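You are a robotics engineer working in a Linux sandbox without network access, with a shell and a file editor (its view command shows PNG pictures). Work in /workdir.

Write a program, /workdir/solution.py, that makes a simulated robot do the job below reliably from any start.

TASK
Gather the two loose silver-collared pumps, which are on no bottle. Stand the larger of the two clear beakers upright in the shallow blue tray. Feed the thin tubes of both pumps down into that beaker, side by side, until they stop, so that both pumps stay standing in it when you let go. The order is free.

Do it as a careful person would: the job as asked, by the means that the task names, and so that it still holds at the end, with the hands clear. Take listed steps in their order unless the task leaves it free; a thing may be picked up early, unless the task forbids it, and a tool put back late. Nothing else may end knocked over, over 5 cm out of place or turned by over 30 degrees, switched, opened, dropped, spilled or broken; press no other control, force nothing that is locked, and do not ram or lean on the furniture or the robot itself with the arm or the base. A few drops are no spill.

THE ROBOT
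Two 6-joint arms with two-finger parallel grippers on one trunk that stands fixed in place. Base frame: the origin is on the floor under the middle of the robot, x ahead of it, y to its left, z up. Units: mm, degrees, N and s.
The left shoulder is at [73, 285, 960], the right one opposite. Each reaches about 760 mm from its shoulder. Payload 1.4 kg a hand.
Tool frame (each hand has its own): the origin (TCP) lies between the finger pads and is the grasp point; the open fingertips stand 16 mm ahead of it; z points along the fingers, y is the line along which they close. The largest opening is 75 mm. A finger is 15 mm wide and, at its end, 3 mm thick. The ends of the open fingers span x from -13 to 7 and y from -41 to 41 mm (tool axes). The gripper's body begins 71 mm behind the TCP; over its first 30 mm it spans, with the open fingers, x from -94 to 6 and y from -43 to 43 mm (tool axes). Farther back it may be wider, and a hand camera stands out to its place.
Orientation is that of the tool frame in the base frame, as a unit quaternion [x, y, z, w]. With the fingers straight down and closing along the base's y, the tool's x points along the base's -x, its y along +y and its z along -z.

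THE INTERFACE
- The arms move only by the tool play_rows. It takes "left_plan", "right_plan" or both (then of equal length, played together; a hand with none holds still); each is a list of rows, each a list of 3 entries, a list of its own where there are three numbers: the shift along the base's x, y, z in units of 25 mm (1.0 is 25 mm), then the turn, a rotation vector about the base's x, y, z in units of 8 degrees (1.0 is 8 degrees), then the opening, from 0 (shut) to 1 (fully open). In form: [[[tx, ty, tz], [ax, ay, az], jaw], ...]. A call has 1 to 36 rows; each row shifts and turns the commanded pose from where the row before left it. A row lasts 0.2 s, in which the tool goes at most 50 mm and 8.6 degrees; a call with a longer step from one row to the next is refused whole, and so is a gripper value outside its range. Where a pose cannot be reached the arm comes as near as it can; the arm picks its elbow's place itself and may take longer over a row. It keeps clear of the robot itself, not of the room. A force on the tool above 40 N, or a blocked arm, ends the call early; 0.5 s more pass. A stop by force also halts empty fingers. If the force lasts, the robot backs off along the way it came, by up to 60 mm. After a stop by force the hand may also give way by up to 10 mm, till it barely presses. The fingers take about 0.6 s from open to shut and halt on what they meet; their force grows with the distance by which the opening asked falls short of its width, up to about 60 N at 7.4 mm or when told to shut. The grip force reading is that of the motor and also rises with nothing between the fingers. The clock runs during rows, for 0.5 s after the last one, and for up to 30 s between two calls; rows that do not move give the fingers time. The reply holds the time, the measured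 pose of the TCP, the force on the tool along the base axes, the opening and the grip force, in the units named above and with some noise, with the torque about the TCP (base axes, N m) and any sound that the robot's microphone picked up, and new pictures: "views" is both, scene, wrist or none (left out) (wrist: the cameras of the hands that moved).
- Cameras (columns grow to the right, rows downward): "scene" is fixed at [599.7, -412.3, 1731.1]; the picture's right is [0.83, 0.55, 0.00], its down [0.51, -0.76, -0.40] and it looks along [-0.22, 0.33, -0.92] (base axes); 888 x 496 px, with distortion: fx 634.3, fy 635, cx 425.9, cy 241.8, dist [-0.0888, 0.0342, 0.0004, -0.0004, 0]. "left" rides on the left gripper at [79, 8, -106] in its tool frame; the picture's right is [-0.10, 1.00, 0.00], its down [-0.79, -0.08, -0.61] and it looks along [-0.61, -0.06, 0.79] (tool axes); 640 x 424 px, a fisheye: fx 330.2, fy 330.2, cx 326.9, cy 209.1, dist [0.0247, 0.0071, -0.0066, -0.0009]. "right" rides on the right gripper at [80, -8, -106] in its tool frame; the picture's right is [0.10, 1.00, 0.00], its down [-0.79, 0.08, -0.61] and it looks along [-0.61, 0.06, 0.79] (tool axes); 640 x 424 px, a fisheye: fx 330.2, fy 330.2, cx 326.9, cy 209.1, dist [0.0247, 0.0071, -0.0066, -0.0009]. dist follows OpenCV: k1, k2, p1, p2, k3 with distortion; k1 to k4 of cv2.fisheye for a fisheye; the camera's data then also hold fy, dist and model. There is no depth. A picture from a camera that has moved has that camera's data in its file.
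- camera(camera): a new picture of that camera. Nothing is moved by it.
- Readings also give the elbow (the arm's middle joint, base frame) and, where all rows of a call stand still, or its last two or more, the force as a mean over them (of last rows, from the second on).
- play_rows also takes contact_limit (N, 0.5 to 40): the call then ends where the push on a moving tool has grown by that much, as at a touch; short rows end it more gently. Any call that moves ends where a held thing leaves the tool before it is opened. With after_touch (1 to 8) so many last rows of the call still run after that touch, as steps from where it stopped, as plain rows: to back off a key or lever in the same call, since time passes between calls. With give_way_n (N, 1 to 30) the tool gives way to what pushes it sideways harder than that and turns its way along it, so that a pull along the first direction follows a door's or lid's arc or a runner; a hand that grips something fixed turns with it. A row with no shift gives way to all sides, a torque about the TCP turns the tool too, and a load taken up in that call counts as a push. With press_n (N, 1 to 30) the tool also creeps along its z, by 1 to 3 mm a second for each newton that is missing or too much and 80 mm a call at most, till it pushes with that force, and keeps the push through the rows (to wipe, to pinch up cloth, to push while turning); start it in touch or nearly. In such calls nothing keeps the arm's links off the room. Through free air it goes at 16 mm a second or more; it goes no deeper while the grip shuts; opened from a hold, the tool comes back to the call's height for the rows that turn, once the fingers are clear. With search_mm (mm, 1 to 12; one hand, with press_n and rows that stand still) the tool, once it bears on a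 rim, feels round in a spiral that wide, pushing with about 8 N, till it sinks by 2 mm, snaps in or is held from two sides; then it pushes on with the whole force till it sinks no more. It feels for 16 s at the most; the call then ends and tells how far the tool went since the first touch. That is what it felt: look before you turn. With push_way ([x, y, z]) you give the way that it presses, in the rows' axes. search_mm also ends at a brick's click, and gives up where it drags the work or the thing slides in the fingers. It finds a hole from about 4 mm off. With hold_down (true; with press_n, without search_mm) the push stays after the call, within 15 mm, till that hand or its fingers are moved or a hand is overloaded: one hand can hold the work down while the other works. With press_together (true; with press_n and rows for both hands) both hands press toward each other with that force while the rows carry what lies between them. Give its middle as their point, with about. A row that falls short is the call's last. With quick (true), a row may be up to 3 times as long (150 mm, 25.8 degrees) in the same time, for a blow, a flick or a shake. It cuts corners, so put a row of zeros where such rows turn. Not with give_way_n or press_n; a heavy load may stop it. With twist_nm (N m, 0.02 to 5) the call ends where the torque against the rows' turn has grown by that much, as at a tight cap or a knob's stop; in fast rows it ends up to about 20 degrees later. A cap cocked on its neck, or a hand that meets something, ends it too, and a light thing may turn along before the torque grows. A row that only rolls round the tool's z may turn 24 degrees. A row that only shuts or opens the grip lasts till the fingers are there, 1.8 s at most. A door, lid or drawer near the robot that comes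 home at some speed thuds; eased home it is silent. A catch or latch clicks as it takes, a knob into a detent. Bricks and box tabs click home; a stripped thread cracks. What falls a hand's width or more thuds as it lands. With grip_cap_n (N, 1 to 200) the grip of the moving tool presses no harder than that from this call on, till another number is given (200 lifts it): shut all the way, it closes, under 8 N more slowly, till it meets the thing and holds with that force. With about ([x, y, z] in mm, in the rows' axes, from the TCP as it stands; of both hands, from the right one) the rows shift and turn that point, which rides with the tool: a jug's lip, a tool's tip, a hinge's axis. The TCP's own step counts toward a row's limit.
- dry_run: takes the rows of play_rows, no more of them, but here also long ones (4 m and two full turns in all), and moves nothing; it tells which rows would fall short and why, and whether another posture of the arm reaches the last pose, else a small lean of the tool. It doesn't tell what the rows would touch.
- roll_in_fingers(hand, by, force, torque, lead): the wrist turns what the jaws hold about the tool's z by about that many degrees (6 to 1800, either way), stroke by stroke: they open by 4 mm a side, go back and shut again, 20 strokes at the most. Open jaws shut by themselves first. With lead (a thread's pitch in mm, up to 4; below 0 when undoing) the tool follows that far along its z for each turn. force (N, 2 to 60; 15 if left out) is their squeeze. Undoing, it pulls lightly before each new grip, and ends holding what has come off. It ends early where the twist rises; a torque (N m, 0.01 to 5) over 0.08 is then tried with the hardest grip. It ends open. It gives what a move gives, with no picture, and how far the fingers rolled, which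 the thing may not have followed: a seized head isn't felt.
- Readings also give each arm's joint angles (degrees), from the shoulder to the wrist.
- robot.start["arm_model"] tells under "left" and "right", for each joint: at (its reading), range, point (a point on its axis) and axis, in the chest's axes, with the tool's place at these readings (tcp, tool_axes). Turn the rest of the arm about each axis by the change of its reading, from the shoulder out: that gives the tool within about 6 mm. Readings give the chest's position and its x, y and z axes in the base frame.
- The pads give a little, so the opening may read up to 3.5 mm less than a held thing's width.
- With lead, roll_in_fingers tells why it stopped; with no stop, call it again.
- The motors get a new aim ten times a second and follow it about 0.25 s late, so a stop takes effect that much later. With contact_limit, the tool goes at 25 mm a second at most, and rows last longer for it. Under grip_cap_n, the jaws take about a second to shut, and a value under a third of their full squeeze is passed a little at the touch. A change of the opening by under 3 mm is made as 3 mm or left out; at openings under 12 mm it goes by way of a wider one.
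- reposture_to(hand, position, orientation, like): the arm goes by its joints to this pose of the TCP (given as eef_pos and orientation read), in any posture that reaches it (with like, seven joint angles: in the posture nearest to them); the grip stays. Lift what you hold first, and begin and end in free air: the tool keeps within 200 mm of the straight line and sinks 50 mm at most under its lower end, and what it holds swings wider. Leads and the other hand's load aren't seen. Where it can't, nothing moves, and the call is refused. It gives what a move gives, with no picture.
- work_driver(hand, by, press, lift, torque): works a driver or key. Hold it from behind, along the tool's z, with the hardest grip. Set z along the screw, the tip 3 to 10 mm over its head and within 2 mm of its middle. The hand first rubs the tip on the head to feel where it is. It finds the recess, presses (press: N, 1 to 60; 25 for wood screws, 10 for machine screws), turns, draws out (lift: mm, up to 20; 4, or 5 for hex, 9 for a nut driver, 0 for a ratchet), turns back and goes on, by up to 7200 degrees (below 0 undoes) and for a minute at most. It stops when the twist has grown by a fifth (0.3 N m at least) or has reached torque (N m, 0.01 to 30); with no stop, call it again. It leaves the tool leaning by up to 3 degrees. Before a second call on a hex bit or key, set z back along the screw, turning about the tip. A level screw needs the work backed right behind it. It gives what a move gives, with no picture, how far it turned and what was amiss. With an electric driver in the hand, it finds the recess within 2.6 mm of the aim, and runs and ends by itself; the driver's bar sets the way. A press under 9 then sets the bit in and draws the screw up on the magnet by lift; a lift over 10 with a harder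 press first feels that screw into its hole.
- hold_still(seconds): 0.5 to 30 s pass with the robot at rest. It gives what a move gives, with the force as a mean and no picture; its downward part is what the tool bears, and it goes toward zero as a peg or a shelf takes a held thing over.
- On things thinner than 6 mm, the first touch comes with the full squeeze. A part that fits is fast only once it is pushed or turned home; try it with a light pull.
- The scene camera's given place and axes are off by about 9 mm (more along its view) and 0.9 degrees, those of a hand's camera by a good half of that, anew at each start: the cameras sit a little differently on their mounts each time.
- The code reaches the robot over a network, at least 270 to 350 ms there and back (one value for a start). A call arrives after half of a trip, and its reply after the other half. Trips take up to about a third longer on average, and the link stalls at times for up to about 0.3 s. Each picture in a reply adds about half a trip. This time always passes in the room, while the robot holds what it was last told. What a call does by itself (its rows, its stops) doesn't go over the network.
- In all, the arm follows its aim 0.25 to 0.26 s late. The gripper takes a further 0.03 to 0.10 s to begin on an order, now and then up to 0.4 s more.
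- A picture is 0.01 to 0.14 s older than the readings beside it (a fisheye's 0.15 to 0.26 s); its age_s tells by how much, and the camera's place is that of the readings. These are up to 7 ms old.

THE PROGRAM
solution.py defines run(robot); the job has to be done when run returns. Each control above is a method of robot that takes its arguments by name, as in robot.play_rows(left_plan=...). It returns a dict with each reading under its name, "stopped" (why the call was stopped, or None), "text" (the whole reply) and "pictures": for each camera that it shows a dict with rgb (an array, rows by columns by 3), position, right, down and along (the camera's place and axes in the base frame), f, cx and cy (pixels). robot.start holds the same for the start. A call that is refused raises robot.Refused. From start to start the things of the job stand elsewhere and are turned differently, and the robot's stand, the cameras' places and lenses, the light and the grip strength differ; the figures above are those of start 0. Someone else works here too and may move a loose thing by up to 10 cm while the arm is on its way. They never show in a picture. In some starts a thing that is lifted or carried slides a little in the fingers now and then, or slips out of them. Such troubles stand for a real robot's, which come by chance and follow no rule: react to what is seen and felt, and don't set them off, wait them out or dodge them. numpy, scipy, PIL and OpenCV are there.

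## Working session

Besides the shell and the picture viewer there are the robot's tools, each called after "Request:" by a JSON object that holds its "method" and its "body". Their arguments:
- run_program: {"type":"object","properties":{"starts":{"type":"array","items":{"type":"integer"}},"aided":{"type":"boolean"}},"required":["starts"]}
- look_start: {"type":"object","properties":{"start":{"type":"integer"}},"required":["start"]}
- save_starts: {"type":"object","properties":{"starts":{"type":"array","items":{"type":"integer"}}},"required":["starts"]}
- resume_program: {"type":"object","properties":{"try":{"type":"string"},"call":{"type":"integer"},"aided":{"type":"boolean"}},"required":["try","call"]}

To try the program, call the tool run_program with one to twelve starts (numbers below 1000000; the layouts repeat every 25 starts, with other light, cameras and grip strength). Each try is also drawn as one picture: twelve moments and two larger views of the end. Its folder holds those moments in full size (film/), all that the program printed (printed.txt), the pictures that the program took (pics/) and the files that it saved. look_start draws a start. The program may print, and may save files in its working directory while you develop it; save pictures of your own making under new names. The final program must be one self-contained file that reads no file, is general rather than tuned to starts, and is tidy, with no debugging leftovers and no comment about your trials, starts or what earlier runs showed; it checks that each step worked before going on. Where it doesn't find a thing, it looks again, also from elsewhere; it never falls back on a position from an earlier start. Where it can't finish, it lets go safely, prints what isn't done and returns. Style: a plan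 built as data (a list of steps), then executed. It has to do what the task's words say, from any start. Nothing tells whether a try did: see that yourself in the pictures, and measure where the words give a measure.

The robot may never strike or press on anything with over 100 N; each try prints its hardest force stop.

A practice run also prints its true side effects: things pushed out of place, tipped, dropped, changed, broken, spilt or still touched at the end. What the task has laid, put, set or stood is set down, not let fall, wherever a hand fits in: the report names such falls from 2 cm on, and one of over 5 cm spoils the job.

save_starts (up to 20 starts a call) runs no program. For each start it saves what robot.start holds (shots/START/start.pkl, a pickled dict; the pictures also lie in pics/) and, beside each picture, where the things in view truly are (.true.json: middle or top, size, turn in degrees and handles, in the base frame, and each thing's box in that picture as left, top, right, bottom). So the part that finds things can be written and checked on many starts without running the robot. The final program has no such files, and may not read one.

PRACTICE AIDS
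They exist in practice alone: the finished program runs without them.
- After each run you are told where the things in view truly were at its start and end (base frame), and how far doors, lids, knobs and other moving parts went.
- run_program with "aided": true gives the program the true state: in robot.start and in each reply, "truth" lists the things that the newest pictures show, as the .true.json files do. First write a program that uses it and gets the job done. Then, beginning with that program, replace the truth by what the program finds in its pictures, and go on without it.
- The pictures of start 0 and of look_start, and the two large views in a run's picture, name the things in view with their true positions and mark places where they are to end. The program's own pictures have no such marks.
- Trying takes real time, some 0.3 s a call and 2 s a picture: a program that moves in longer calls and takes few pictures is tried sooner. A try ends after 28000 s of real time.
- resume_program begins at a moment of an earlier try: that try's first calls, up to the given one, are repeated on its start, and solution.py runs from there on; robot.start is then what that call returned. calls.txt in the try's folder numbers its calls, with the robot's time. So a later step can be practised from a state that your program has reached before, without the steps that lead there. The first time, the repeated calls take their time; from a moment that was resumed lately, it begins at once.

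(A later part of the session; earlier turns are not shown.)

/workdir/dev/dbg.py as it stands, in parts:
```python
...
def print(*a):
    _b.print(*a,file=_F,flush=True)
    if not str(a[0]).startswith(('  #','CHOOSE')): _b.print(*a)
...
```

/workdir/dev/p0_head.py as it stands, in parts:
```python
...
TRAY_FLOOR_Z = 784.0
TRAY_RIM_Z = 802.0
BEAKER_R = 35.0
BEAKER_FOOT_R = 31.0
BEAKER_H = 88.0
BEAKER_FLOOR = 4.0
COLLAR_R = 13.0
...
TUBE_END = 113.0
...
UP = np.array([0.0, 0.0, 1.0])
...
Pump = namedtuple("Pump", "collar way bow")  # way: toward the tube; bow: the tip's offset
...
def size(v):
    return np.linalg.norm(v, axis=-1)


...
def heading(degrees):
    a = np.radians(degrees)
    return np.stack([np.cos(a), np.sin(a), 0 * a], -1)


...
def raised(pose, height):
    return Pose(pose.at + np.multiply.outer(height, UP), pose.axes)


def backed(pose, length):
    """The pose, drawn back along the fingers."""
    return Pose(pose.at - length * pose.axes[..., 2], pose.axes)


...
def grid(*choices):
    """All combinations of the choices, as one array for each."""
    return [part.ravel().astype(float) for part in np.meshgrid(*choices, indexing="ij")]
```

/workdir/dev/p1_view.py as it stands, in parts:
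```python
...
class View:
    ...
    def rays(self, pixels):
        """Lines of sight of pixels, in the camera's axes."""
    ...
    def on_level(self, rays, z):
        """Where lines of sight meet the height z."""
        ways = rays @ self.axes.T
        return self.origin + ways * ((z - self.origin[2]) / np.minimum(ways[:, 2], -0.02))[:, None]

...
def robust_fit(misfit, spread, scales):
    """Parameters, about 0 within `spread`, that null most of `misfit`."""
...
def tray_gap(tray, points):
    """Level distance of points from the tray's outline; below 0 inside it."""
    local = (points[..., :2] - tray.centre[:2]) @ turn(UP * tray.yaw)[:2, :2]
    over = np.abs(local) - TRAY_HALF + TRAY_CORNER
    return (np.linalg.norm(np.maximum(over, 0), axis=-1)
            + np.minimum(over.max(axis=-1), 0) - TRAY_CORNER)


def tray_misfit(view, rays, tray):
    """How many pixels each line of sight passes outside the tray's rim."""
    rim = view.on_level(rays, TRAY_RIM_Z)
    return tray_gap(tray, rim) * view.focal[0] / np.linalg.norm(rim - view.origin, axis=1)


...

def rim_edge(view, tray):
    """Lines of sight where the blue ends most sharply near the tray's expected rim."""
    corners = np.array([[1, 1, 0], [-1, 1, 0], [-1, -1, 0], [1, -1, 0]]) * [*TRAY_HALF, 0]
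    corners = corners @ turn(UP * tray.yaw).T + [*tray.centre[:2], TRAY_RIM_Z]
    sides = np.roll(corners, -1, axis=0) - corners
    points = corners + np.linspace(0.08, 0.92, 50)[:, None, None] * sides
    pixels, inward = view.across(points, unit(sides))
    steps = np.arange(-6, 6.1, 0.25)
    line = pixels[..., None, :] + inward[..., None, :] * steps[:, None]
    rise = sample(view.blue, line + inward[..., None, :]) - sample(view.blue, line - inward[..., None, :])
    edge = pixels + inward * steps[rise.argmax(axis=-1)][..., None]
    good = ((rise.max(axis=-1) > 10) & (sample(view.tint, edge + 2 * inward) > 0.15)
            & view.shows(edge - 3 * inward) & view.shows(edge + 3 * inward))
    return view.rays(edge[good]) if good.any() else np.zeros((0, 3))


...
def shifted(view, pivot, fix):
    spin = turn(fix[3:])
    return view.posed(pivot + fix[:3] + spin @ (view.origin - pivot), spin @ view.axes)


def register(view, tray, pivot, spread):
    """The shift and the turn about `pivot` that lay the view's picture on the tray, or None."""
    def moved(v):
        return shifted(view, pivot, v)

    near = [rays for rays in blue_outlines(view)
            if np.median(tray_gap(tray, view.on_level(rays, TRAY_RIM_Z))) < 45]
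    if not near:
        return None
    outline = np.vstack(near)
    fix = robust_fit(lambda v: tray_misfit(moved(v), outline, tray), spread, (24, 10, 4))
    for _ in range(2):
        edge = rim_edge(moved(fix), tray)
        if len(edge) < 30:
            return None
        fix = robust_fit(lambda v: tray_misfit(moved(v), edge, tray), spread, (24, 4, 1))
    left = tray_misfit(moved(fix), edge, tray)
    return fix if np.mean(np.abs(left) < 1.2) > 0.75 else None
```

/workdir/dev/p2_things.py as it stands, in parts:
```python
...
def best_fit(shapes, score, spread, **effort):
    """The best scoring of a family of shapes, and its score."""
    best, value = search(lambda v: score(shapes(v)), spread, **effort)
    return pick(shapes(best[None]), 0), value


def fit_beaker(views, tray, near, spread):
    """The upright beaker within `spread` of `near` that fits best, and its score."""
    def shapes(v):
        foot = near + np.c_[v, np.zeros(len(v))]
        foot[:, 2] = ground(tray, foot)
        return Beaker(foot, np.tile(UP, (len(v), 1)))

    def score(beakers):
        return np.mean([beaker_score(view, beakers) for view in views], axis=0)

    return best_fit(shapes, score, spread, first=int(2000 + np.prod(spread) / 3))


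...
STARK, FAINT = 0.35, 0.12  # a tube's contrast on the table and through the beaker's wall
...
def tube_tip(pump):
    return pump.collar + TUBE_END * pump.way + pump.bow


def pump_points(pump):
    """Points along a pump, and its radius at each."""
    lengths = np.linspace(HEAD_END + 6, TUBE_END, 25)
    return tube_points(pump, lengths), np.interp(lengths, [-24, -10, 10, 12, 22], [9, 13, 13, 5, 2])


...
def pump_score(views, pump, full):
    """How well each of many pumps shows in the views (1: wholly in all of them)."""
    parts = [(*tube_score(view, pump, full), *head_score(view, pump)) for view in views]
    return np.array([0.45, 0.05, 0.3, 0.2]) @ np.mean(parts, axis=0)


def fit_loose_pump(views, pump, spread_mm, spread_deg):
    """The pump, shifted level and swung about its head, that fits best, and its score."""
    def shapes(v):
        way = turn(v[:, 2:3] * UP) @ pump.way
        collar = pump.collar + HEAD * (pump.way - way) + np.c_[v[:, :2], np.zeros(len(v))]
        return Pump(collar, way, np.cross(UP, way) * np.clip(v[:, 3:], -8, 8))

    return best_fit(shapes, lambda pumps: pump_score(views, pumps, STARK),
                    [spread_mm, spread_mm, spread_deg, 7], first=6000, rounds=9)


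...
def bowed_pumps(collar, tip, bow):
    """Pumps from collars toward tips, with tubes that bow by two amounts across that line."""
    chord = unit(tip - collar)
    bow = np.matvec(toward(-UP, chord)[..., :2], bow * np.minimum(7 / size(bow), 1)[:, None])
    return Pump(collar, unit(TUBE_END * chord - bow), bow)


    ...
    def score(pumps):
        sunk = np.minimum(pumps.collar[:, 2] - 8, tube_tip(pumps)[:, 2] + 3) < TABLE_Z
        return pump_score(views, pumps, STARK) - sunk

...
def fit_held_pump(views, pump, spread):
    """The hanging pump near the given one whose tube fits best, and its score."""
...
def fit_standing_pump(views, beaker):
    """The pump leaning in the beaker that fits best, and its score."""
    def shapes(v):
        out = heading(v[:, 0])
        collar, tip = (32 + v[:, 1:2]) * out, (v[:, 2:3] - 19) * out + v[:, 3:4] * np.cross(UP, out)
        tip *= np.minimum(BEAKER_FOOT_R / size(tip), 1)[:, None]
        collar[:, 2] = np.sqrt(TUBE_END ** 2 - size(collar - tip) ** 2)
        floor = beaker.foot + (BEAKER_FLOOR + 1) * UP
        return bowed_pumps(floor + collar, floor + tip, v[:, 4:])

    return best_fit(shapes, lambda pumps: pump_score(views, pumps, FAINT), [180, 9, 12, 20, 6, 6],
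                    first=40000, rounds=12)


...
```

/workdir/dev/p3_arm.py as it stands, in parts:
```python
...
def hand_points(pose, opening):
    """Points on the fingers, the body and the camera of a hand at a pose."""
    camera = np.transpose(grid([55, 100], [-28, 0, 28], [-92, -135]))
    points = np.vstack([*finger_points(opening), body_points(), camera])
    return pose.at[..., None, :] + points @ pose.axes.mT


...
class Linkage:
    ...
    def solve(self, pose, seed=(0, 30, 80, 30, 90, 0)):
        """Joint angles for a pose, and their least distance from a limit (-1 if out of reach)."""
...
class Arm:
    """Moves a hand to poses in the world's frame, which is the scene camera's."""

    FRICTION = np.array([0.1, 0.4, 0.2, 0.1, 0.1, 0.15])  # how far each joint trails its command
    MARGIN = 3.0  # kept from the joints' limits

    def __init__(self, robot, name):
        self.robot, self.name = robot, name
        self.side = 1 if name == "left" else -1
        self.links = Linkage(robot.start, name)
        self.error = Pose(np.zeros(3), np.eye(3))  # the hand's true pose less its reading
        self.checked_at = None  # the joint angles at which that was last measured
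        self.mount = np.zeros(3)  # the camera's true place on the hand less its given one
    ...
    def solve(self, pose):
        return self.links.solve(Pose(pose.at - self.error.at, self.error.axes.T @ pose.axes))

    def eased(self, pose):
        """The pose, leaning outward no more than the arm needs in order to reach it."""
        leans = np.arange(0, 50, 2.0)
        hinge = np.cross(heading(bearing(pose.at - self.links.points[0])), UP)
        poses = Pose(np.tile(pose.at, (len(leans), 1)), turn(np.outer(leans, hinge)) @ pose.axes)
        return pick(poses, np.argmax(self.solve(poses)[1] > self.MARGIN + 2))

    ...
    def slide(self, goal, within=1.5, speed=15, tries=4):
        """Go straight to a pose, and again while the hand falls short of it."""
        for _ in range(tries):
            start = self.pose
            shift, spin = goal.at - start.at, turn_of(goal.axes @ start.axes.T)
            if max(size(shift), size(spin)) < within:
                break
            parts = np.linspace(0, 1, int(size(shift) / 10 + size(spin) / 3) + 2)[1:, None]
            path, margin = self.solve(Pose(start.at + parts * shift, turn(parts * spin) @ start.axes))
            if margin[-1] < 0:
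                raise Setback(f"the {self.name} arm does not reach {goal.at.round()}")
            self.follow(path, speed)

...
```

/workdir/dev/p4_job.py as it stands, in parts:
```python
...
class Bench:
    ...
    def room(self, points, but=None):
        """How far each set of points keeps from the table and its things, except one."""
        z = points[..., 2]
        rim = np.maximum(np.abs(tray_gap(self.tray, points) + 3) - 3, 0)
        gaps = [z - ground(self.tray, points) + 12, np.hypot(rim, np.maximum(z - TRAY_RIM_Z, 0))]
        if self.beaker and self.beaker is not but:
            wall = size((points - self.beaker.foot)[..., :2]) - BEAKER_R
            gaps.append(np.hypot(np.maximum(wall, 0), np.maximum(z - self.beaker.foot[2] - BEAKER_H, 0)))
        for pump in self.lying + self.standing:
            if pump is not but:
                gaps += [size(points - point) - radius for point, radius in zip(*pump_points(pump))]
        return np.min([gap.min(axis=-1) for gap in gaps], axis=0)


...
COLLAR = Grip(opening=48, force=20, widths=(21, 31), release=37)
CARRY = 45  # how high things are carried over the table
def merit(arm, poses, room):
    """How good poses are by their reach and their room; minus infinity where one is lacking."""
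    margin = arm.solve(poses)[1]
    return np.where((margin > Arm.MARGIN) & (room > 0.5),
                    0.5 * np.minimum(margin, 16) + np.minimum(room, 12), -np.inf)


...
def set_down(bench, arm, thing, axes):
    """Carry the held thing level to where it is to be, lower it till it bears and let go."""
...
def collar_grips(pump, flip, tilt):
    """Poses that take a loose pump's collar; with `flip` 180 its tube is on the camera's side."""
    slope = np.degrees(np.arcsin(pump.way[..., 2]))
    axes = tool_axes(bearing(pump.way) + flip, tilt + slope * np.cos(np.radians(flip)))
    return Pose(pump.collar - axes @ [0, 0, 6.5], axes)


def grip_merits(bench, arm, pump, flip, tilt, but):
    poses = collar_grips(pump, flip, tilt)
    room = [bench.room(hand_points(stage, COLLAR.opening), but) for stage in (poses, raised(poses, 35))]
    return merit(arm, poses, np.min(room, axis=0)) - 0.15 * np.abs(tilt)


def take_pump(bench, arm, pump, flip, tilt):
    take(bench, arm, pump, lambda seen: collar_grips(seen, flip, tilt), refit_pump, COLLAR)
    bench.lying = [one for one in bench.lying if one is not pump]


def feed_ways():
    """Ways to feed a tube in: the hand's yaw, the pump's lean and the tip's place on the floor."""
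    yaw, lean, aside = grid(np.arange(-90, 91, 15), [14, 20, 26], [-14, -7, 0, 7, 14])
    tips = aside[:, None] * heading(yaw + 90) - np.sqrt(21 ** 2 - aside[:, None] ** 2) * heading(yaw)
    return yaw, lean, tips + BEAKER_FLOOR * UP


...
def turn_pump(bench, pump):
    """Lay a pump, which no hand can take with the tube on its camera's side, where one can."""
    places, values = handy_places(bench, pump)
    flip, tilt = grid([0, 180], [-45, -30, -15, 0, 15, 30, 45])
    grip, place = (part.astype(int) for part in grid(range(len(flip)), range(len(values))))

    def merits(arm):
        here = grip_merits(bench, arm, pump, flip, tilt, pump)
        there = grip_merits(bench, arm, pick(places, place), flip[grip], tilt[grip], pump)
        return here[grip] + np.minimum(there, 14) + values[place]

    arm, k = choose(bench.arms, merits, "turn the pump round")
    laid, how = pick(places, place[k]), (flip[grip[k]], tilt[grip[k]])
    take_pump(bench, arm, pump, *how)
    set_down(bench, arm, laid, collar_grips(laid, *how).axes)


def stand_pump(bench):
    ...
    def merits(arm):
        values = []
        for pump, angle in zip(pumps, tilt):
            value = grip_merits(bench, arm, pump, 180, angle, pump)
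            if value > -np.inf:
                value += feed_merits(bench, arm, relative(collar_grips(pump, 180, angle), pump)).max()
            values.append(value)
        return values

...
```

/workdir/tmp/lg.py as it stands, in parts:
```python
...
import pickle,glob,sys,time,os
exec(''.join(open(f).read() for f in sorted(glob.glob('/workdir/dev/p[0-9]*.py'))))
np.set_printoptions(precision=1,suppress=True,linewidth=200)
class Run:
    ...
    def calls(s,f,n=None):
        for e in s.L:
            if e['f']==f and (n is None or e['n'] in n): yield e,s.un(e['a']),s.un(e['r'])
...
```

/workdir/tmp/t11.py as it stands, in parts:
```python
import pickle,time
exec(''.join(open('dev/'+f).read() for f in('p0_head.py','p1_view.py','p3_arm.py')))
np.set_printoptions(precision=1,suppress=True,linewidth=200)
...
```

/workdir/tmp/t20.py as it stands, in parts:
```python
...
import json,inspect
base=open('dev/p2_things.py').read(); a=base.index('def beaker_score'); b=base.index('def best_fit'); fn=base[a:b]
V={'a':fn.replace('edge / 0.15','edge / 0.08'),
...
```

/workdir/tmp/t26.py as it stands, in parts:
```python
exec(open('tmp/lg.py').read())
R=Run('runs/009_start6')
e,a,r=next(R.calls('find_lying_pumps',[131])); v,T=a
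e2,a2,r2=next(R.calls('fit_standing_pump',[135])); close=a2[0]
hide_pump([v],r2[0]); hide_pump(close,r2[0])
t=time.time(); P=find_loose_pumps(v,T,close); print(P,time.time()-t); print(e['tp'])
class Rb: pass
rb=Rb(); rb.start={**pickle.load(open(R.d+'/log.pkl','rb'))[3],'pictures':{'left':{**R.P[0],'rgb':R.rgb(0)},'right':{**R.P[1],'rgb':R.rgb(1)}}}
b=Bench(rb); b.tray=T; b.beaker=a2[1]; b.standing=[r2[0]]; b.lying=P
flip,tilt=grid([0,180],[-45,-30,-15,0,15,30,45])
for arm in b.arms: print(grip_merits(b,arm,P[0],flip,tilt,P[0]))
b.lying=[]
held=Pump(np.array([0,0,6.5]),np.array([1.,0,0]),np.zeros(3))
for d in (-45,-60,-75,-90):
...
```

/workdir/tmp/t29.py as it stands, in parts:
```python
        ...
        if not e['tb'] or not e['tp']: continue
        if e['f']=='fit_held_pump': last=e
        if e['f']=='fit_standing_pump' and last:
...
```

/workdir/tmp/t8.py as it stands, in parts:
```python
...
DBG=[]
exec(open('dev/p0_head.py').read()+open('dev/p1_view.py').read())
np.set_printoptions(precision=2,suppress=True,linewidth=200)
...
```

```bash
cd /workdir && cp -r dev tmp/dev_ctx4a && python3 - <<'E'
import re
def sub(f,a,b,n=1):
    s=open(f).read(); assert s.count(a)>=1,(f,a); open(f,'w').write(s.replace(a,b,n))
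f='dev/p0_head.py'
sub(f,"TRAY_RIM_Z = 802.0\n","TRAY_RIM_Z = 802.0\nTRAY_TAPER = 6.7  # how far its foot lies within its rim\n")
f='dev/p1_view.py'
sub(f,'''def tray_misfit(view, rays, tray):
    """How many pixels each line of sight passes outside the tray's rim."""
    rim = view.on_level(rays, TRAY_RIM_Z)
    return tray_gap(tray, rim) * view.focal[0] / np.linalg.norm(rim - view.origin, axis=1)
''','''def tray_misses(view, rays, tray):
    """How many pixels each line of sight passes outside the tray's rim, and outside its outline."""
    rim, foot = (view.on_level(rays, z) for z in (TRAY_RIM_Z, TRAY_FLOOR_Z))
    gaps = np.array([tray_gap(tray, rim), tray_gap(tray, foot) + TRAY_TAPER])
    return np.minimum.accumulate(gaps) * view.focal[0] / size(rim - view.origin)


def tray_misfit(view, rays, tray):
    """The lesser of those misses."""
    rim, outline = tray_misses(view, rays, tray)
    return np.where(np.abs(rim) < np.abs(outline), rim, outline)
''')
sub(f,'''def rim_edge(view, tray):''','''def outermost(view, rays):
    """Those lines of sight that do not lie in a dent of the outline, as glints and covers make."""
    level = view.on_level(rays, TRAY_RIM_Z)[:, :2].astype(np.float32)
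    hull = cv2.convexHull(level)
    return rays[[cv2.pointPolygonTest(hull, point, True) < 3 for point in level.tolist()]]


def rim_edge(view, tray):''')
sub(f,'''    outline = np.vstack(near)
    fix = robust_fit(lambda v: tray_misfit(moved(v), outline, tray), spread, (24, 10, 4))''','''    outline = outermost(view, np.vstack(near))
    fix = robust_fit(lambda v: tray_misses(moved(v), outline, tray)[1], spread, (24, 10, 4))''')
E
cat > tmp/t33.py <<'E'
exec(open('tmp/lg.py').read())
n=nn=no=0; D=[]
for d in sorted(glob.glob('runs/008_*')+glob.glob('runs/009_*')+glob.glob('runs/010_*')):
    R=Run(d)
    for e,a,r in R.calls('register'):
        v,T,pivot,spread=a; r2=register(v,T,pivot,spread); n+=1; no+=r is None; nn+=r2 is None
        if (r is None)!=(r2 is None) or (r is not None and size(r[:3]-r2[:3])>3): print(d[5:],e['n'],r,r2)
        if r is not None and r2 is not None: D.append(size(r[:3]-r2[:3]))
print(n,no,nn,np.percentile(D,[50,90,99]))
E
python3 tmp/t33.py
```

```text
008_start3 32 [-1.8  9.3  3.2  1.2 -0.1 -0.3] [ 2.1 -0.3  3.   2.1  0.5  0.1]
008_start3 34 [ 8.6 -6.3 -4.5 -0.7  0.4  0.9] [ 4.3 -4.7 -4.  -1.   0.   0.7]
008_start3 53 [-9.2  8.7  4.5  0.9 -0.2 -0.5] [-5.7 -2.7  1.7  2.3  0.3 -0.1]
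008_start3 62 [ 8.3 -6.7 -3.4 -0.9  0.4  0.8] [ 3.8 -5.3 -3.  -1.2  0.   0.6]
008_start3 69 [-9.3  8.8  4.4  1.  -0.3 -0.5] [-4.6 -2.1  2.6  2.2  0.5 -0.2]
008_start3 82 [ 7.5 -6.7 -4.6 -0.8  0.3  0.7] [ 3.8 -5.4 -4.3 -1.  -0.   0.6]
008_start3 114 [ 8.8 -7.3 -4.4 -0.7  0.4  1. ] [ 4.5 -5.5 -4.1 -1.1  0.1  0.8]
008_start3 119 [-2.8  6.1  2.6  0.6  0.6 -0.7] [-2.4  1.9  0.1  0.6  0.4 -0.9]
008_start3 135 [ 8.6  1.8 -3.2 -0.4  1.  -0.7] [ 3.9 -0.2 -2.9 -0.   0.6 -0.5]
008_start3 146 [-9.6 -3.6  3.3  0.4 -0.9  0.3] [-5.   6.9  3.2 -0.6 -0.2 -0.2]
008_start3 153 [ 8.8  2.8 -3.2 -0.3  0.9 -0.2] [ 4.2  1.5 -2.9 -0.   0.6 -0.1]
008_start3 166 [ 7.9 -6.7 -4.2 -0.8  0.3  0.8] [ 4.2 -5.5 -3.8 -1.1 -0.   0.7]
008_start4 7 [ 5.2 13.7  4.  -0.7 -2.3  2.3] [ 5.3  5.6  0.6  0.7 -2.3  2.3]
008_start4 34 [ 4.3 -5.6 -1.1 -1.3  0.8 -0.5] [ 0.5 -7.1 -0.5 -1.   0.5 -0.4]
008_start4 115 [ 3.1 -5.5 -1.4 -1.3  0.7 -0.4] [ 1.  -7.5  0.4 -0.7  0.7 -0.4]
008_start4 138 [ 5.2 -4.9 -1.  -1.5  0.8 -0.6] [ 0.9 -6.9 -0.5 -1.1  0.5 -0.4]
008_start4 156 [ 4.8 -4.1 -0.7 -1.2  0.8 -0.1] [ 0.5 -5.6 -0.6 -0.9  0.5  0. ]
008_start5 7 [ 2.2 11.9  1.2 -0.5 -0.1  1.4] [ 6.1 -4.2 -8.8  1.8  0.2  2.1]
008_start5 50 [-4.7  4.6  2.2  0.1  0.7 -0.2] [-1.6 -5.8 -0.5  1.4  1.2  0.2]
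008_start5 52 [ 4.8 -5.2 -1.5 -0.1 -0.7  0.2] [ 1.6 -3.2 -0.7 -0.5 -0.9  0.1]
008_start5 61 [-5.8  6.4  1.7  0.2  0.7  0. ] [-2.5 -3.7 -0.5  1.4  1.2  0.4]
008_start5 68 [ 5.1 -6.1 -2.5 -0.2 -0.9 -0.1] [ 1.8 -4.9 -2.3 -0.5 -1.2 -0.2]
008_start5 90 None [ 0.7  0.3 -0.6  0.   0.1  0.1]
008_start5 113 [-3.2  7.1  4.6  0.3  0.9  0.1] [ 0.2 -1.9 -0.   2.   1.5  0.5]
008_start5 118 None [ 1.3 -1.8 -0.8  0.  -0.1 -0.1]
008_start5 127 [ 6.9  4.9 -4.5  1.5  1.1 -1. ] [ 3.   5.3 -7.2  1.2  0.5 -0.6]
008_start5 136 [-7.7 -6.2  4.2 -1.6 -1.1  0.6] [-2.3  5.3  1.2 -2.9 -0.2  0.3]
008_start5 143 [ 5.7  4.9 -4.2  1.4  0.8 -0.7] [ 1.2  4.1 -5.1  1.5  0.3 -0.4]
008_start5 150 [-5.4 -6.7  5.8 -1.5 -0.6  0.4] [-1.   5.6  2.1 -2.9  0.  -0. ]
008_start5 157 [ 5.1  6.8 -4.4  1.6  0.7 -0.6] [ 0.1  6.2 -5.2  1.7  0.1 -0.4]
009_start10 7 [-9.8  9.2  3.2 -0.9 -1.9 -0.2] [-8.9  6.5  1.7 -0.5 -1.8 -0.1]
009_start10 33 [ 5.9 -0.6  0.6 -2.1  0.5 -0.4] [ 1.5 -2.   0.7 -1.8  0.1 -0.2]
009_start10 50 [ 7.5  1.6 -0.3  1.5  0.3  0.2] [ 2.4  3.7  0.4  1.1 -0.1  0. ]
009_start10 67 [ 8.7  0.4 -0.4  1.5  0.3 -0. ] [ 3.6  2.   0.1  1.2 -0.1 -0.2]
009_start10 79 [ 8.1  1.6 -0.6  1.5  0.4  0.1] [ 2.9  3.6 -0.2  1.1 -0.  -0.1]
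009_start10 106 [ 6.5 -0.2  1.  -2.2  0.6 -0.3] [ 1.7 -2.   1.3 -1.8  0.2 -0.1]
009_start10 110 [-0.2  1.6  3.5  0.1  0.3 -0.2] [-0.6 -9.4  6.5  0.6  0.7  0.1]
009_start10 125 [ 6.1  0.2  0.7 -2.1  0.6 -0.4] [ 1.7 -1.4  1.4 -1.7  0.2 -0.2]
009_start10 141 [ 7.1  0.7  1.7 -1.9  0.6  0. ] [ 2.7 -0.8  1.9 -1.6  0.2  0.2]
009_start10 153 [ 5.8  0.6 -0.1 -2.2  0.5 -0.3] [ 1.4 -1.3  0.5 -1.8  0.1 -0.2]
009_start11 32 [ 9.9 -1.3  2.  -1.7 -0.5 -0.2] [ 4.2 -2.7  1.6 -1.5 -1.1  0. ]
009_start11 79 [ 9.8 -1.5  2.7 -1.6 -0.4 -0.2] [ 4.8 -2.9  3.1 -1.2 -0.8 -0.1]
009_start11 106 [ 8.9 -1.   1.8 -1.8 -0.5  0. ] [ 3.6 -2.1  1.7 -1.5 -1.   0.1]
009_start11 133 [ 8.9 -0.7  1.3 -1.8 -0.5 -0.1] [ 3.7 -2.3  2.  -1.3 -0.9  0. ]
009_start11 161 [ 9.4 -1.1  1.7 -1.8 -0.4 -0.1] [ 3.9 -2.5  1.2 -1.5 -1.   0.1]
009_start11 188 [ 9.1 -1.3  1.8 -1.7 -0.5  0. ] [ 3.6 -2.7  2.  -1.3 -1.   0.2]
009_start11 216 [ 9.3 -1.6  1.9 -1.8 -0.5 -0. ] [ 4.1 -2.8  2.5 -1.4 -0.9  0. ]
009_start11 245 [10.1 -1.5  2.4 -1.7 -0.4 -0.1] [ 4.6 -3.4  2.2 -1.3 -0.9  0. ]
009_start11 264 [ 9.6 -1.5  2.7 -1.6 -0.5 -0. ] [ 4.1 -3.3  2.5 -1.3 -1.1  0.2]
009_start11 281 [10.7 -0.1  2.6 -1.5 -0.6  0.2] [ 5.3 -1.6  2.7 -1.2 -1.1  0.4]
009_start11 293 [ 9.3 -1.7  2.3 -1.7 -0.5 -0.1] [ 4.3 -2.6  2.2 -1.4 -0.9  0. ]
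009_start6 7 [-7.6 20.1  7.2  2.5 -3.9 -2.8] [-2.2 10.2  5.5  3.7 -3.  -2. ]
009_start6 49 [4.8 6.3 1.3 2.4 1.9 0.9] [-0.6  8.1  1.5  2.   1.4  0.7]
009_start6 66 [ 4.2  5.2 -1.   2.8  1.6  0.8] [-1.7  7.2 -0.8  2.3  1.1  0.6]
009_start6 82 [ 1.5 -4.7 -1.6  0.  -0.7  0.4] [ 3.9  7.  -5.6 -1.5 -0.4  0.1]
009_start6 84 [ 6.1  5.4 -2.8  1.6  0.4 -0.5] [ 3.4  4.1 -2.2  1.8  0.2 -0.3]
009_start6 109 [-4.9 -5.3  2.9 -1.6 -0.3  0.3] [-1.7  7.1 -0.7 -3.2  0.2 -0. ]
009_start6 111 [ 5.3  5.7 -3.2  1.6  0.3 -0.4] [ 2.5  4.4 -2.5  1.8  0.1 -0.3]
009_start6 133 [-7.2 -6.   2.9 -1.5 -0.5  0.6] [-3.3  6.  -0.1 -2.9  0.2  0.2]
009_start6 135 [ 6.4  5.5 -2.6  1.6  0.5 -0.5] [ 3.7  4.6 -3.7  1.6  0.1 -0.3]
009_start6 139 [-7.  -6.1  2.4 -1.6 -0.6  0.4] [-2.9  6.  -0.7 -3.  -0.   0. ]
009_start6 145 [-6.9 -6.1  3.4 -1.4 -0.5  0.6] [-2.6  6.   0.5 -2.8  0.2  0.2]
009_start6 151 [-5.9 -5.3  2.9 -1.6 -0.4  0.5] [-2.9  6.5 -0.2 -3.   0.1  0.2]
009_start6 153 [ 6.5  5.4 -2.8  1.6  0.5 -0.5] [ 3.5  4.2 -2.4  1.8  0.3 -0.3]
009_start6 157 [-4.8 -5.2  3.2 -1.6 -0.2  0.3] [-2.4  6.6 -0.7 -3.   0.1  0. ]
009_start6 159 [ 5.4  5.6 -3.3  1.5  0.2 -0.4] [ 2.1  4.4 -3.   1.8 -0.  -0.3]
009_start6 163 [-6.2 -5.3  2.9 -1.6 -0.4  0.4] [-2.4  6.8 -0.6 -3.1  0.2  0. ]
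009_start6 165 [ 5.8  5.1 -2.4  1.7  0.4 -0.5] [ 2.8  3.9 -2.2  1.9  0.1 -0.3]
009_start6 169 [-5.8 -5.1  2.7 -1.6 -0.4  0.5] [-2.1  6.7 -0.5 -3.   0.3  0.1]
009_start6 175 [-5.6 -5.6  2.9 -1.6 -0.3  0.5] [-2.6  6.8 -0.8 -3.1  0.1  0.1]
009_start6 177 [ 6.   5.4 -2.2  1.7  0.5 -0.5] [ 3.2  5.2 -4.1  1.5  0.  -0.2]
009_start6 181 [-5.6 -5.1  1.8 -1.7 -0.4  0.6] [-2.4  7.2 -1.7 -3.2  0.1  0.2]
009_start6 183 [ 5.2  5.2 -3.   1.6  0.2 -0.4] [ 2.4  3.9 -2.4  1.9  0.1 -0.3]
009_start6 187 [-6.1 -6.   3.3 -1.5 -0.3  0.5] [-3.2  6.   0.  -2.9  0.1  0.1]
009_start6 189 [ 6.2  6.  -3.5  1.4  0.3 -0.4] [ 3.4  4.6 -2.6  1.7  0.2 -0.3]
009_start6 193 [-6.4 -5.6  3.1 -1.5 -0.4  0.4] [-2.6  6.3  0.2 -2.9  0.2  0.1]
009_start6 195 [ 6.3  5.6 -2.6  1.6  0.5 -0.6] [ 3.3  4.3 -2.2  1.9  0.2 -0.4]
009_start7 30 [ -4.8 -11.2   0.9   0.6  -0.1   0.8] [-1.5  0.1 -2.2 -0.8  0.4  0.5]
009_start7 32 [ 8.   1.1 -1.7 -1.1  0.4 -0.4] [ 4.3 -0.2 -1.2 -0.9  0.1 -0.2]
009_start7 50 [ 6.7  0.1 -0.9  1.9  0.3  0.5] [ 2.7  1.8 -0.3  1.5  0.   0.4]
009_start7 67 [ 6.1 -1.2 -1.5  2.   0.1  0.1] [ 1.7  0.3 -1.2  1.7 -0.3 -0.1]
009_start7 79 [ 5.   0.7 -1.4  1.8  0.1  0.4] [ 0.9  2.5 -0.8  1.5 -0.3  0.2]
009_start7 86 [-0.4  1.6 -0.2 -0.1 -0.   0.1] [-0.5 -1.5  0.5  0.1 -0.   0.1]
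009_start7 109 [ 6.5 -0.9 -0.6  1.7  0.5  0.6] [ 2.6  0.6 -0.1  1.4  0.2  0.4]
009_start7 127 [ 8.5  1.6 -2.9 -1.3  0.4 -0.4] [ 4.3 -0.  -2.5 -1.   0.1 -0.3]
009_start7 144 [ 8.8  2.8 -0.9 -1.   0.5 -0.1] [ 4.8  1.6 -0.9 -0.7  0.1  0.1]
009_start7 156 [ 7.7  1.7 -2.6 -1.3  0.3 -0.4] [ 3.9  0.  -2.2 -1.  -0.  -0.2]
009_start8 27 [-6.  -5.5  0.  -0.4  0.7 -1.2] [-2.2  5.3 -2.8 -1.7  1.2 -1.6]
009_start8 29 [ 7.1  6.4 -4.   1.   0.9 -0.7] [ 3.3  5.1 -4.   1.2  0.5 -0.6]
009_start8 46 [13.5 -1.4 -0.6  2.2 -1.3  0.2] [ 8.4  0.2 -0.6  1.9 -1.8 -0. ]
009_start8 55 [ 1.1 -0.3  0.3  0.1 -0.2 -0. ] [-3.7  0.3  0.9 -0.1 -0.5 -0. ]
009_start8 65 [14.8 -2.8 -0.4  1.9 -1.5 -0. ] [10.1 -1.2 -0.2  1.6 -1.9 -0.2]
009_start8 77 [ 7.1  6.7 -5.   0.8  0.7 -0.7] [ 3.1  4.8 -4.1  1.2  0.4 -0.6]
009_start8 83 [ 0.2  3.3  0.6 -0.2  0.1  0.3] [-0.5  0.5  1.8 -0.1 -0.2  0.2]
009_start8 103 [-6.2 -6.5  5.2 -0.7 -0.5  0.7] [-2.8  3.9  2.7 -2.  -0.   0.3]
009_start8 105 [ 6.2  6.1 -4.4  0.9  0.7 -0.6] [ 2.2  4.9 -4.3  1.1  0.3 -0.4]
009_start8 124 [-6.3 -6.2  4.9 -0.8 -0.7  0.7] [-2.5  4.3  2.4 -2.1 -0.1  0.3]
009_start8 126 [ 6.6  6.3 -5.1  0.8  0.6 -0.7] [ 2.4  4.6 -5.   1.1  0.2 -0.5]
009_start8 135 [-7.  -8.5  4.9 -0.8 -0.6  0.4] [-3.5  2.1  2.2 -2.1 -0.1  0. ]
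009_start8 143 [ 6.7  8.6 -5.3  0.8  0.6 -0.3] [ 2.7  7.5 -5.3  1.1  0.2 -0.2]
009_start8 153 [-6.8 -6.6  4.8 -0.8 -0.7  0.7] [-2.5  3.9  2.8 -1.9 -0.   0.4]
009_start8 155 [ 6.3  6.8 -5.1  0.7  0.6 -0.7] [ 3.   5.5 -4.5  1.   0.4 -0.6]
009_start9 31 [-1.4 11.6  7.9  1.9 -0.2 -0.7] [ 0.9  0.6  4.9  3.3  0.2 -0.4]
009_start9 33 [ 8.2 -8.4 -7.9 -1.8  0.4  0.8] [ 4.6 -7.2 -7.8 -2.   0.1  0.7]
009_start9 49 [-7.1  8.2  8.   1.8 -0.3 -0.8] [-4.  -3.7  4.6  3.3  0.2 -0.4]
009_start9 51 [ 7.4 -8.5 -7.9 -1.8  0.3  0.9] [ 3.5 -7.1 -7.5 -2.1 -0.   0.7]
009_start9 60 [-7.8 11.4  8.5  1.9 -0.1 -0.5] [-5.1 -0.3  5.2  3.3  0.3 -0.2]
009_start9 68 [  7.  -10.4  -9.3  -1.9   0.2   0.5] [ 3.1 -8.9 -8.5 -2.2 -0.1  0.3]
009_start9 77 [-8.2  8.   8.1  1.9 -0.4 -0.9] [-4.1 -3.6  5.6  3.2  0.3 -0.6]
009_start9 79 [ 7.6 -7.7 -7.7 -2.   0.4  0.8] [ 4.  -6.4 -7.4 -2.2  0.1  0.7]
009_start9 106 [ 7.6 -8.2 -8.2 -2.   0.3  0.9] [ 3.8 -7.1 -8.4 -2.2 -0.1  0.7]
009_start9 110 [-4.2  6.3  4.9  1.8 -0.1 -0.9] [-5.4 -7.3  8.1  2.6  0.4 -0.5]
009_start9 124 [14.2  8.6 -8.1  1.8 -0.6 -1.6] [ 8.9  7.  -7.7  2.2 -1.  -1.3]
009_start9 133 [-16.3 -10.9   6.8  -1.9   0.6   1. ] [-10.6  -0.7   6.5  -2.9   1.4   0.4]
009_start9 141 [14.2  9.7 -7.5  1.9 -0.6 -1. ] [ 9.5  8.1 -6.6  2.3 -0.9 -0.8]
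009_start9 153 [ 8.  -8.2 -7.6 -1.9  0.4  0.9] [ 4.6 -7.  -7.4 -2.1  0.1  0.8]
010_start12 19 None [-1.5 -1.  -2.2 -0.1  1.1  0.1]
010_start12 21 [-3.6 15.   8.2 -2.3 -0.4 -0.6] [-0.6  1.6 -0.1 -0.   0.   0.1]
010_start12 131 [ 0.2  0.8  0.5  0.6 -0.3 -0.5] [ 0.2 -2.2 -0.5  0.6 -0.5 -0.5]
010_start12 148 [-1.9 -2.1 -4.4 -1.4  0.2  0.1] [ 0.8 12.6 -9.9 -3.2  0.5 -0.2]
010_start12 150 [15.2  8.6 -7.2  1.9 -0.1 -1.2] [ 9.3  6.7 -6.8  2.3 -0.6 -0.9]
010_start12 157 [-15.  -11.7   7.8  -1.8   0.6   0.7] [-11.7   1.8   3.   -3.6   1.    0.3]
010_start12 164 [13.9 11.4 -8.7  1.7 -0.4 -0.8] [ 7.7  9.5 -7.9  2.1 -0.9 -0.5]
010_start12 174 [-15.3  -9.4   7.5  -1.7   0.1   1. ] [-10.2   3.3   4.1  -3.1   0.9   0.7]
010_start12 176 [14.6  8.3 -6.7  1.9 -0.1 -0.9] [ 9.1  6.8 -6.3  2.2 -0.6 -0.7]
010_start12 195 [-7.5 -7.7  5.1 -1.7 -0.4  0.5] [-3.5  5.4  0.4 -3.3  0.2  0.2]
010_start12 197 [13.7  9.6 -8.9  1.5 -0.5 -0.9] [ 7.5  7.8 -8.4  2.  -1.  -0.7]
010_start12 216 [ 2.9  2.7  2.5  0.7 -1.4 -1.5] [ 4.9 -9.7 -2.4  2.4 -1.1 -1.4]
010_start13 28 [-10.  -14.9   0.1   1.5  -0.    0.1] [-5.8 -4.1 -2.1  0.2  0.6 -0.4]
010_start13 30 [ 8.6  4.2 -1.5 -0.7  0.2 -0.2] [ 3.9  2.8 -1.7 -0.4 -0.2  0. ]
010_start13 47 [10.  -0.1  0.7  2.2  0.   0.4] [ 5.   1.9  1.   1.9 -0.4  0.2]
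010_start13 62 [10.1 -1.7 -0.4  2.1 -0.2 -0. ] [ 5.3 -0.1  0.1  1.8 -0.6 -0.2]
010_start13 74 [ 8.7  4.8 -2.  -0.7  0.  -0.2] [ 3.8  3.  -2.  -0.3 -0.4 -0. ]
010_start13 102 [ 8.5  4.3 -0.9 -0.5  0.1 -0.2] [ 4.   2.9 -0.9 -0.2 -0.3 -0. ]
010_start13 121 [ 7.2  3.7 -1.2 -0.6 -0.   0. ] [ 2.4  1.9 -0.7 -0.2 -0.4  0.2]
010_start13 129 [-9.6 -5.9  0.8  0.5 -0.2 -0.2] [-5.1  5.1 -1.  -0.7  0.6 -0.5]
010_start13 136 [ 8.2  4.3 -0.7 -0.6  0.1 -0.1] [ 3.5  2.7 -0.3 -0.3 -0.3  0.1]
010_start13 148 [ 8.7  4.5 -2.1 -0.8  0.  -0.2] [ 4.3  2.6 -1.1 -0.3 -0.3  0. ]
010_start13 165 [ 8.5  4.8 -2.7 -0.8 -0.  -0.1] [ 3.8  2.9 -2.  -0.4 -0.4  0. ]
010_start13 184 [ 8.1  3.6 -1.7 -0.6  0.  -0.1] [ 3.6  1.8 -1.  -0.2 -0.3  0. ]
010_start13 206 [ 7.7  3.4 -1.  -0.5  0.  -0. ] [ 3.1  2.2 -0.9 -0.2 -0.4  0.1]
010_start13 224 [ 8.5  4.3 -1.6 -0.6  0.1 -0.2] [ 4.   3.1 -1.5 -0.4 -0.3 -0.1]
010_start13 242 [ 7.8  3.6 -1.7 -0.6  0.1  0. ] [ 3.1  2.4 -1.9 -0.3 -0.4  0.1]
010_start13 256 [ 7.8  3.8 -2.  -0.6 -0.1 -0.1] [ 3.3  2.3 -1.5 -0.3 -0.4  0.1]
010_start14 7 [ 1.  19.1  0.7 -0.9  0.1 -2.7] [ 3.3 10.1 -4.1  0.3  0.3 -2.3]
010_start14 38 [13.1 12.2 -5.3  2.   2.1 -0.9] [ 6.1  8.9 -3.9  2.7  1.5 -0.6]
010_start14 56 [13.6 -4.7 -1.1  1.7 -0.5  0.4] [ 4.6 -2.5 -2.1  1.3 -1.5  0.1]
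010_start14 71 [14.8 -6.5 -1.8  1.6 -0.6  0.2] [ 5.8 -3.3 -1.9  1.  -1.5 -0.1]
010_start14 83 [11.  10.9 -6.3  2.   1.9 -0.9] [ 3.5  7.5 -5.7  2.6  1.2 -0.5]
010_start14 91 [ -9.2 -11.6   6.6  -2.1  -1.8   0.9] [-8.2 -2.5  3.5 -3.2 -1.6  0.8]
010_start14 93 [ 8.8 11.2 -6.8  2.2  1.8 -0.9] [ 1.5  8.3 -6.4  2.7  1.1 -0.6]
010_start14 101 [-10.4 -10.9   6.2  -2.3  -2.    1. ] [-8.1 -2.3  4.  -3.2 -1.6  0.9]
010_start14 103 [10.  11.  -7.5  2.1  1.9 -0.9] [ 2.8  7.9 -6.3  2.7  1.3 -0.6]
010_start14 112 [ -9.4 -11.4   7.5  -2.   -1.8   0.9] [-8.  -2.4  4.8 -3.1 -1.5  0.8]
010_start14 114 [ 9.3 11.2 -6.9  2.1  1.8 -0.9] [ 2.   7.8 -5.4  2.8  1.2 -0.5]
010_start14 122 [ -9.5 -11.3   7.3  -2.1  -1.8   0.8] [-8.4 -2.2  4.2 -3.2 -1.6  0.7]
010_start14 124 [10.  11.5 -6.9  2.1  1.9 -1. ] [ 2.5  8.4 -6.1  2.7  1.2 -0.6]
010_start14 132 [ -9.6 -11.4   6.9  -2.1  -1.8   1. ] [-8.8 -2.4  3.7 -3.2 -1.7  0.9]
010_start14 134 [ 9.2 11.6 -7.9  2.   1.7 -1. ] [ 1.7  8.5 -6.5  2.6  1.1 -0.6]
010_start14 143 [ -9.  -11.4   8.   -2.   -1.6   1. ] [-8.1 -2.4  4.7 -3.1 -1.4  0.9]
010_start14 145 [ 9.4 11.1 -7.3  2.1  1.7 -0.9] [ 1.8  8.  -6.2  2.7  1.  -0.5]
010_start14 153 [ -9.8 -11.1   7.1  -2.2  -1.8   0.9] [-9.2 -2.4  4.2 -3.2 -1.7  0.8]
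010_start14 155 [ 9.7 11.1 -7.3  2.2  1.8 -0.9] [ 2.   7.9 -6.3  2.8  1.2 -0.5]
010_start14 163 [ -9.9 -11.    7.2  -2.2  -1.9   0.9] [-7.7 -2.3  4.6 -3.1 -1.5  0.8]
010_start14 165 [ 9.8 10.8 -7.1  2.2  1.8 -0.9] [ 2.4  7.8 -6.2  2.8  1.1 -0.6]
010_start14 173 [ -8.7 -11.1   7.2  -2.1  -1.6   0.9] [-7.6 -1.9  4.2 -3.2 -1.5  0.8]
010_start14 175 [ 9.2 11.2 -7.   2.1  1.7 -0.9] [ 1.4  8.1 -6.   2.7  1.  -0.5]
010_start14 183 [ -9.7 -11.2   6.9  -2.2  -1.7   0.9] [-8.6 -2.   4.1 -3.2 -1.5  0.8]
010_start14 185 [ 8.9 11.3 -6.8  2.1  1.7 -0.9] [ 1.4  8.3 -6.4  2.7  1.  -0.5]
010_start14 194 [ -9.8 -11.4   6.8  -2.1  -2.    0.9] [-7.8 -2.5  4.2 -3.1 -1.6  0.8]
010_start14 196 [ 9.5 11.2 -7.7  2.1  1.8 -0.9] [ 2.2  8.  -6.3  2.8  1.2 -0.6]
657 26 23 [ 0.2  8.3 13.9]
```

```bash
cd /workdir && cat > tmp/t34.py <<'E'
exec(open('tmp/lg.py').read())
E={k:[] for k in('bo','bn','po','pn')}; S={k:[] for k in E}
for d in sorted(glob.glob('runs/009_*')+glob.glob('runs/010_*')):
    R=Run(d); T=next(R.calls('register'))[1][1]
    def rr(v):
        f=register(v,T,v.origin+100*v.axes[:,2],np.repeat([25.,4],3)); return v if f is None else shifted(v,v.origin+100*v.axes[:,2],f)
    seen=set(); k=0
    for e,a,r in R.calls('fit_beaker'):
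        if len(a[0])==2 and e['tb'] and k<4:
            k+=1
            for key,vs in(('bo',a[0]),('bn',[rr(v) for v in a[0]])):
                b,s=fit_beaker(vs,*a[1:]); E[key].append(b.foot+44*UP-e['tb'][0][0]); S[key].append(s)
    k=0
    for e,a,r in R.calls('fit_held_pump'):
        if a[2]>6 and e['tp'] and k<4 and r[1]>.5:
            k+=1; t=min([Pump(*t[1:]) for t in e['tp']],key=lambda t:size(t.collar-r[0].collar))
            for key,vs in(('po',a[0]),('pn',[rr(v) for v in a[0]])):
                p,s=fit_held_pump(vs,*a[1:]); E[key].append(p.collar-t.collar); S[key].append(s)
for k in E: print(k,len(E[k]),'mean',np.mean(E[k],0),'rms',np.sqrt(np.mean(np.square(E[k]),0)),'max',size(np.array(E[k])).max().round(1),'score',np.mean(S[k]).round(3),np.min(S[k]).round(2))
E
python3 tmp/t34.py
```

```text
bo 36 mean [ 0.5 -0.8  0. ] rms [0.8 1.6 0. ] max 3.4 score 0.734 0.61
bn 36 mean [ 0.4 -0.9  0. ] rms [0.7 1.7 0. ] max 3.6 score 0.734 0.6
po 35 mean [-0.9 -1.7  3. ] rms [2.1 3.5 3.5] max 8.7 score 0.898 0.71
pn 35 mean [-1.  -1.8  3. ] rms [2.2 3.7 3.7] max 11.6 score 0.9 0.71
```

```bash
cd /workdir && cat > tmp/ed.py <<'E'
def sub(f,a,b,n=1):
    f='/workdir/dev/'+{0:'p0_head.py',1:'p1_view.py',2:'p2_things.py',3:'p3_arm.py',4:'p4_job.py','d':'dbg.py'}[f]
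    s=open(f).read(); assert s.count(a)>=1,(f,a); open(f,'w').write(s.replace(a,b,n))
E
python3 - <<'E'
exec(open('/workdir/tmp/ed.py').read())
# standing family incl. hanging by the collar
sub(2,'''    """The pump leaning in the beaker that fits best, and its score."""
    def shapes(v):
        out = heading(v[:, 0])
        collar, tip = (32 + v[:, 1:2]) * out, (v[:, 2:3] - 19) * out + v[:, 3:4] * np.cross(UP, out)
        tip *= np.minimum(BEAKER_FOOT_R / size(tip), 1)[:, None]
        collar[:, 2] = np.sqrt(TUBE_END ** 2 - size(collar - tip) ** 2)
        floor = beaker.foot + (BEAKER_FLOOR + 1) * UP
        return bowed_pumps(floor + collar, floor + tip, v[:, 4:])

    return best_fit(shapes, lambda pumps: pump_score(views, pumps, FAINT), [180, 9, 12, 20, 6, 6],
                    first=40000, rounds=12)''','''    """The pump leaning in the beaker, with its tip at the floor, that fits best, and its score."""
    def shapes(v):
        out = heading(v[:, 0])
        collar, tip = (34 + v[:, 1:2]) * out, (v[:, 2:3] - 23) * out + v[:, 3:4] * np.cross(UP, out)
        tip *= np.minimum((BEAKER_R - 2) / size(tip), 1)[:, None]
        collar[:, 2] = np.sqrt(TUBE_END ** 2 - size(collar - tip) ** 2)
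        floor = beaker.foot + (BEAKER_FLOOR + np.clip(v[:, 4:5] + 4, 1, 18)) * UP
        return bowed_pumps(floor + collar, floor + tip, v[:, 5:])

    return best_fit(shapes, lambda pumps: pump_score(views, pumps, FAINT), [180, 9, 12, 20, 10, 6, 6],
                    first=60000, rounds=12)''')
sub(2,'''    return best_fit(shapes, lambda pumps: pump_score(views, pumps, STARK),
                    [spread_mm, spread_mm, spread_deg, 7], first=6000, rounds=9)''','''    full = FAINT if is_propped(pump) else STARK
    return best_fit(shapes, lambda pumps: pump_score(views, pumps, full),
                    [spread_mm, spread_mm, spread_deg, 7], first=6000, rounds=9)''')
sub(2,'''def pump_points(pump):''','''def is_propped(pump):
    """Whether a pump rests on something higher than the tray's rim."""
    return max(pump.collar[2] - COLLAR_R, tube_tip(pump)[2]) > TRAY_RIM_Z + 30


def pump_points(pump):''')
# arm
sub(3,"MARGIN = 3.0 ","MARGIN = 5.0 ")
sub(3,'''    def eased(self, pose):
        """The pose, leaning outward no more than the arm needs in order to reach it."""
        leans = np.arange(0, 50, 2.0)''','''    def eased(self, pose, most=50, margin=MARGIN):
        """The pose, leaning outward no more than the arm needs in order to reach it."""
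        leans = np.arange(0, most, 2.0)''')
sub(3,"self.solve(poses)[1] > self.MARGIN + 2))","self.solve(poses)[1] > margin))")
sub(3,'''        for _ in range(tries):
            start = self.pose
''','''        goal = self.eased(goal, most=9, margin=0.5)
        for _ in range(tries):
            start = self.pose
''')
# job
sub(4,'''            wall = size((points - self.beaker.foot)[..., :2]) - BEAKER_R
            gaps.append(np.hypot(np.maximum(wall, 0), np.maximum(z - self.beaker.foot[2] - BEAKER_H, 0)))''','''            out, over = size((points - self.beaker.foot)[..., :2]) - BEAKER_R, z - self.beaker.foot[2] - BEAKER_H
            wall = np.where(over > -10, np.abs(out), out) - 1
            gaps.append(np.hypot(np.maximum(wall, 0), np.maximum(over, 0)))''')
sub(4,'''    room = [bench.room(hand_points(stage, COLLAR.opening), but) for stage in (poses, raised(poses, 35))]
    return merit(arm, poses, np.min(room, axis=0)) - 0.15 * np.abs(tilt)''','''    stages = (poses, raised(poses, CARRY), backed(poses, 90))
    each = [merit(arm, stage, bench.room(hand_points(stage, COLLAR.opening), but)) for stage in stages]
    return np.min(each, axis=0) - 0.15 * np.abs(tilt)''')
sub(4,'''    yaw, lean, aside = grid(np.arange(-90, 91, 15), [14, 20, 26], [-14, -7, 0, 7, 14])
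    tips = aside[:, None] * heading(yaw + 90) - np.sqrt(21 ** 2 - aside[:, None] ** 2) * heading(yaw)
    return yaw, lean, tips + BEAKER_FLOOR * UP''','''    yaw, lean, aside = grid(np.arange(-90, 91, 15), [14, 19, 24], [-12, -6, 0, 6, 12])
    tips = aside[:, None] * heading(yaw + 90) - np.sqrt(23 ** 2 - aside[:, None] ** 2) * heading(yaw)
    clear = lean + np.abs(aside) <= 30  # of the rim, which would lever the tip off the floor
    return yaw[clear], lean[clear], tips[clear] + BEAKER_FLOOR * UP''')
sub(4,'''            value = grip_merits(bench, arm, pump, 180, angle, pump)
            if value > -np.inf:''','''            value = -np.inf if is_propped(pump) else grip_merits(bench, arm, pump, 180, angle, pump)
            if value > -np.inf:''')
sub(4,'''    take_pump(bench, arm, pump, *how)
    set_down(bench, arm, laid, collar_grips(laid, *how).axes)''','''    take_pump(bench, arm, pump, *how)
    arm.source = laid, collar_grips(laid, *how).axes
    set_down(bench, arm, *arm.source)''')
E
cat > tmp/t35.py <<'E'
exec(open('tmp/lg.py').read())
for d in sorted(glob.glob('runs/009_start[79]')+glob.glob('runs/010_start1[23]')):
    R=Run(d); o=[]
    for e,a,r in R.calls('fit_standing_pump'):
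        p,s=fit_standing_pump(*a); t=min([size(t[1]-p.collar) for t in e['tp']] or [99])
        o.append('%.2f>%.2f/%.0f/%.0f'%(r[1],s,t,tube_tip(p)[2]-788))
    print(d,' '.join(o))
E
python3 tmp/t35.py; sed -i 's/find_lying_pumps/find_lying_pumps/' tmp/t26.py; python3 tmp/t26.py
```

```text
runs/009_start7 0.16>0.17/148/8 0.88>0.91/3/3 0.26>0.29/8/5 0.90>0.91/4/3 0.29>0.32/8/7 0.75>0.80/5/6 0.66>0.77/4/6
runs/009_start9 0.17>0.17/162/7 0.87>0.90/3/4 0.27>0.27/4/3 0.86>0.89/3/4 0.25>0.34/5/5 0.86>0.87/3/2 0.79>0.88/5/6
runs/010_start12 0.19>0.21/196/3 0.79>0.82/3/5 0.25>0.25/2/3 0.83>0.86/2/3 0.27>0.30/2/5 0.79>0.82/4/13 0.30>0.77/1/12 0.80>0.84/6/4 0.36>0.77/2/12 0.77>0.81/2/4 0.48>0.62/4/12
runs/010_start13 0.14>0.18/148/10 0.90>0.92/6/4 0.23>0.26/8/6 0.90>0.92/6/4 0.19>0.23/14/11 0.88>0.91/6/5 0.38>0.88/3/13 0.87>0.91/6/4 0.37>0.88/3/13 0.86>0.91/6/5 0.37>0.88/1/12 0.77>0.89/8/5 0.43>0.87/4/13 0.75>0.89/8/5 0.41>0.89/4/12 0.77>0.89/7/6 0.46>0.87/5/13
[Pump(collar=array([450.1,   9.1, 879.2]), way=array([ 0.5, -0.9, -0.1]), bow=array([-3.1, -1.1, -3. ]))] 2.8624749183654785
[('Pump', array([450.3,  10. , 877.7]), array([ 0.5, -0.9, -0.1]), array([0., 0., 0.]))]
[-inf -inf -inf -inf -inf  5.1  2.9 -inf -inf -inf -inf -inf -inf -inf]
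[-inf -inf -inf -inf -inf -inf -inf -inf -inf -inf -inf -inf -inf -inf]
-45 [17.7 17.4 16.1 13.4] [45. 60. 30. 45.] [14. 14. 14. 14.] [12. 12. 12.  6.]
-60 [17.1 16.8 15.6 13.9] [30. 45. 15. 90.] [14. 14. 14. 24.] [12. 12. 12.  6.]
-75 [16.5 16.2 15.  14.6] [15. 30.  0. 75.] [14. 14. 14. 24.] [12. 12. 12.  6.]
-90 [16.  15.6 14.7 14.4] [ 0. 15. 75. 60.] [14. 14. 14. 24.] [ 12.  12. -12.   6.]
```

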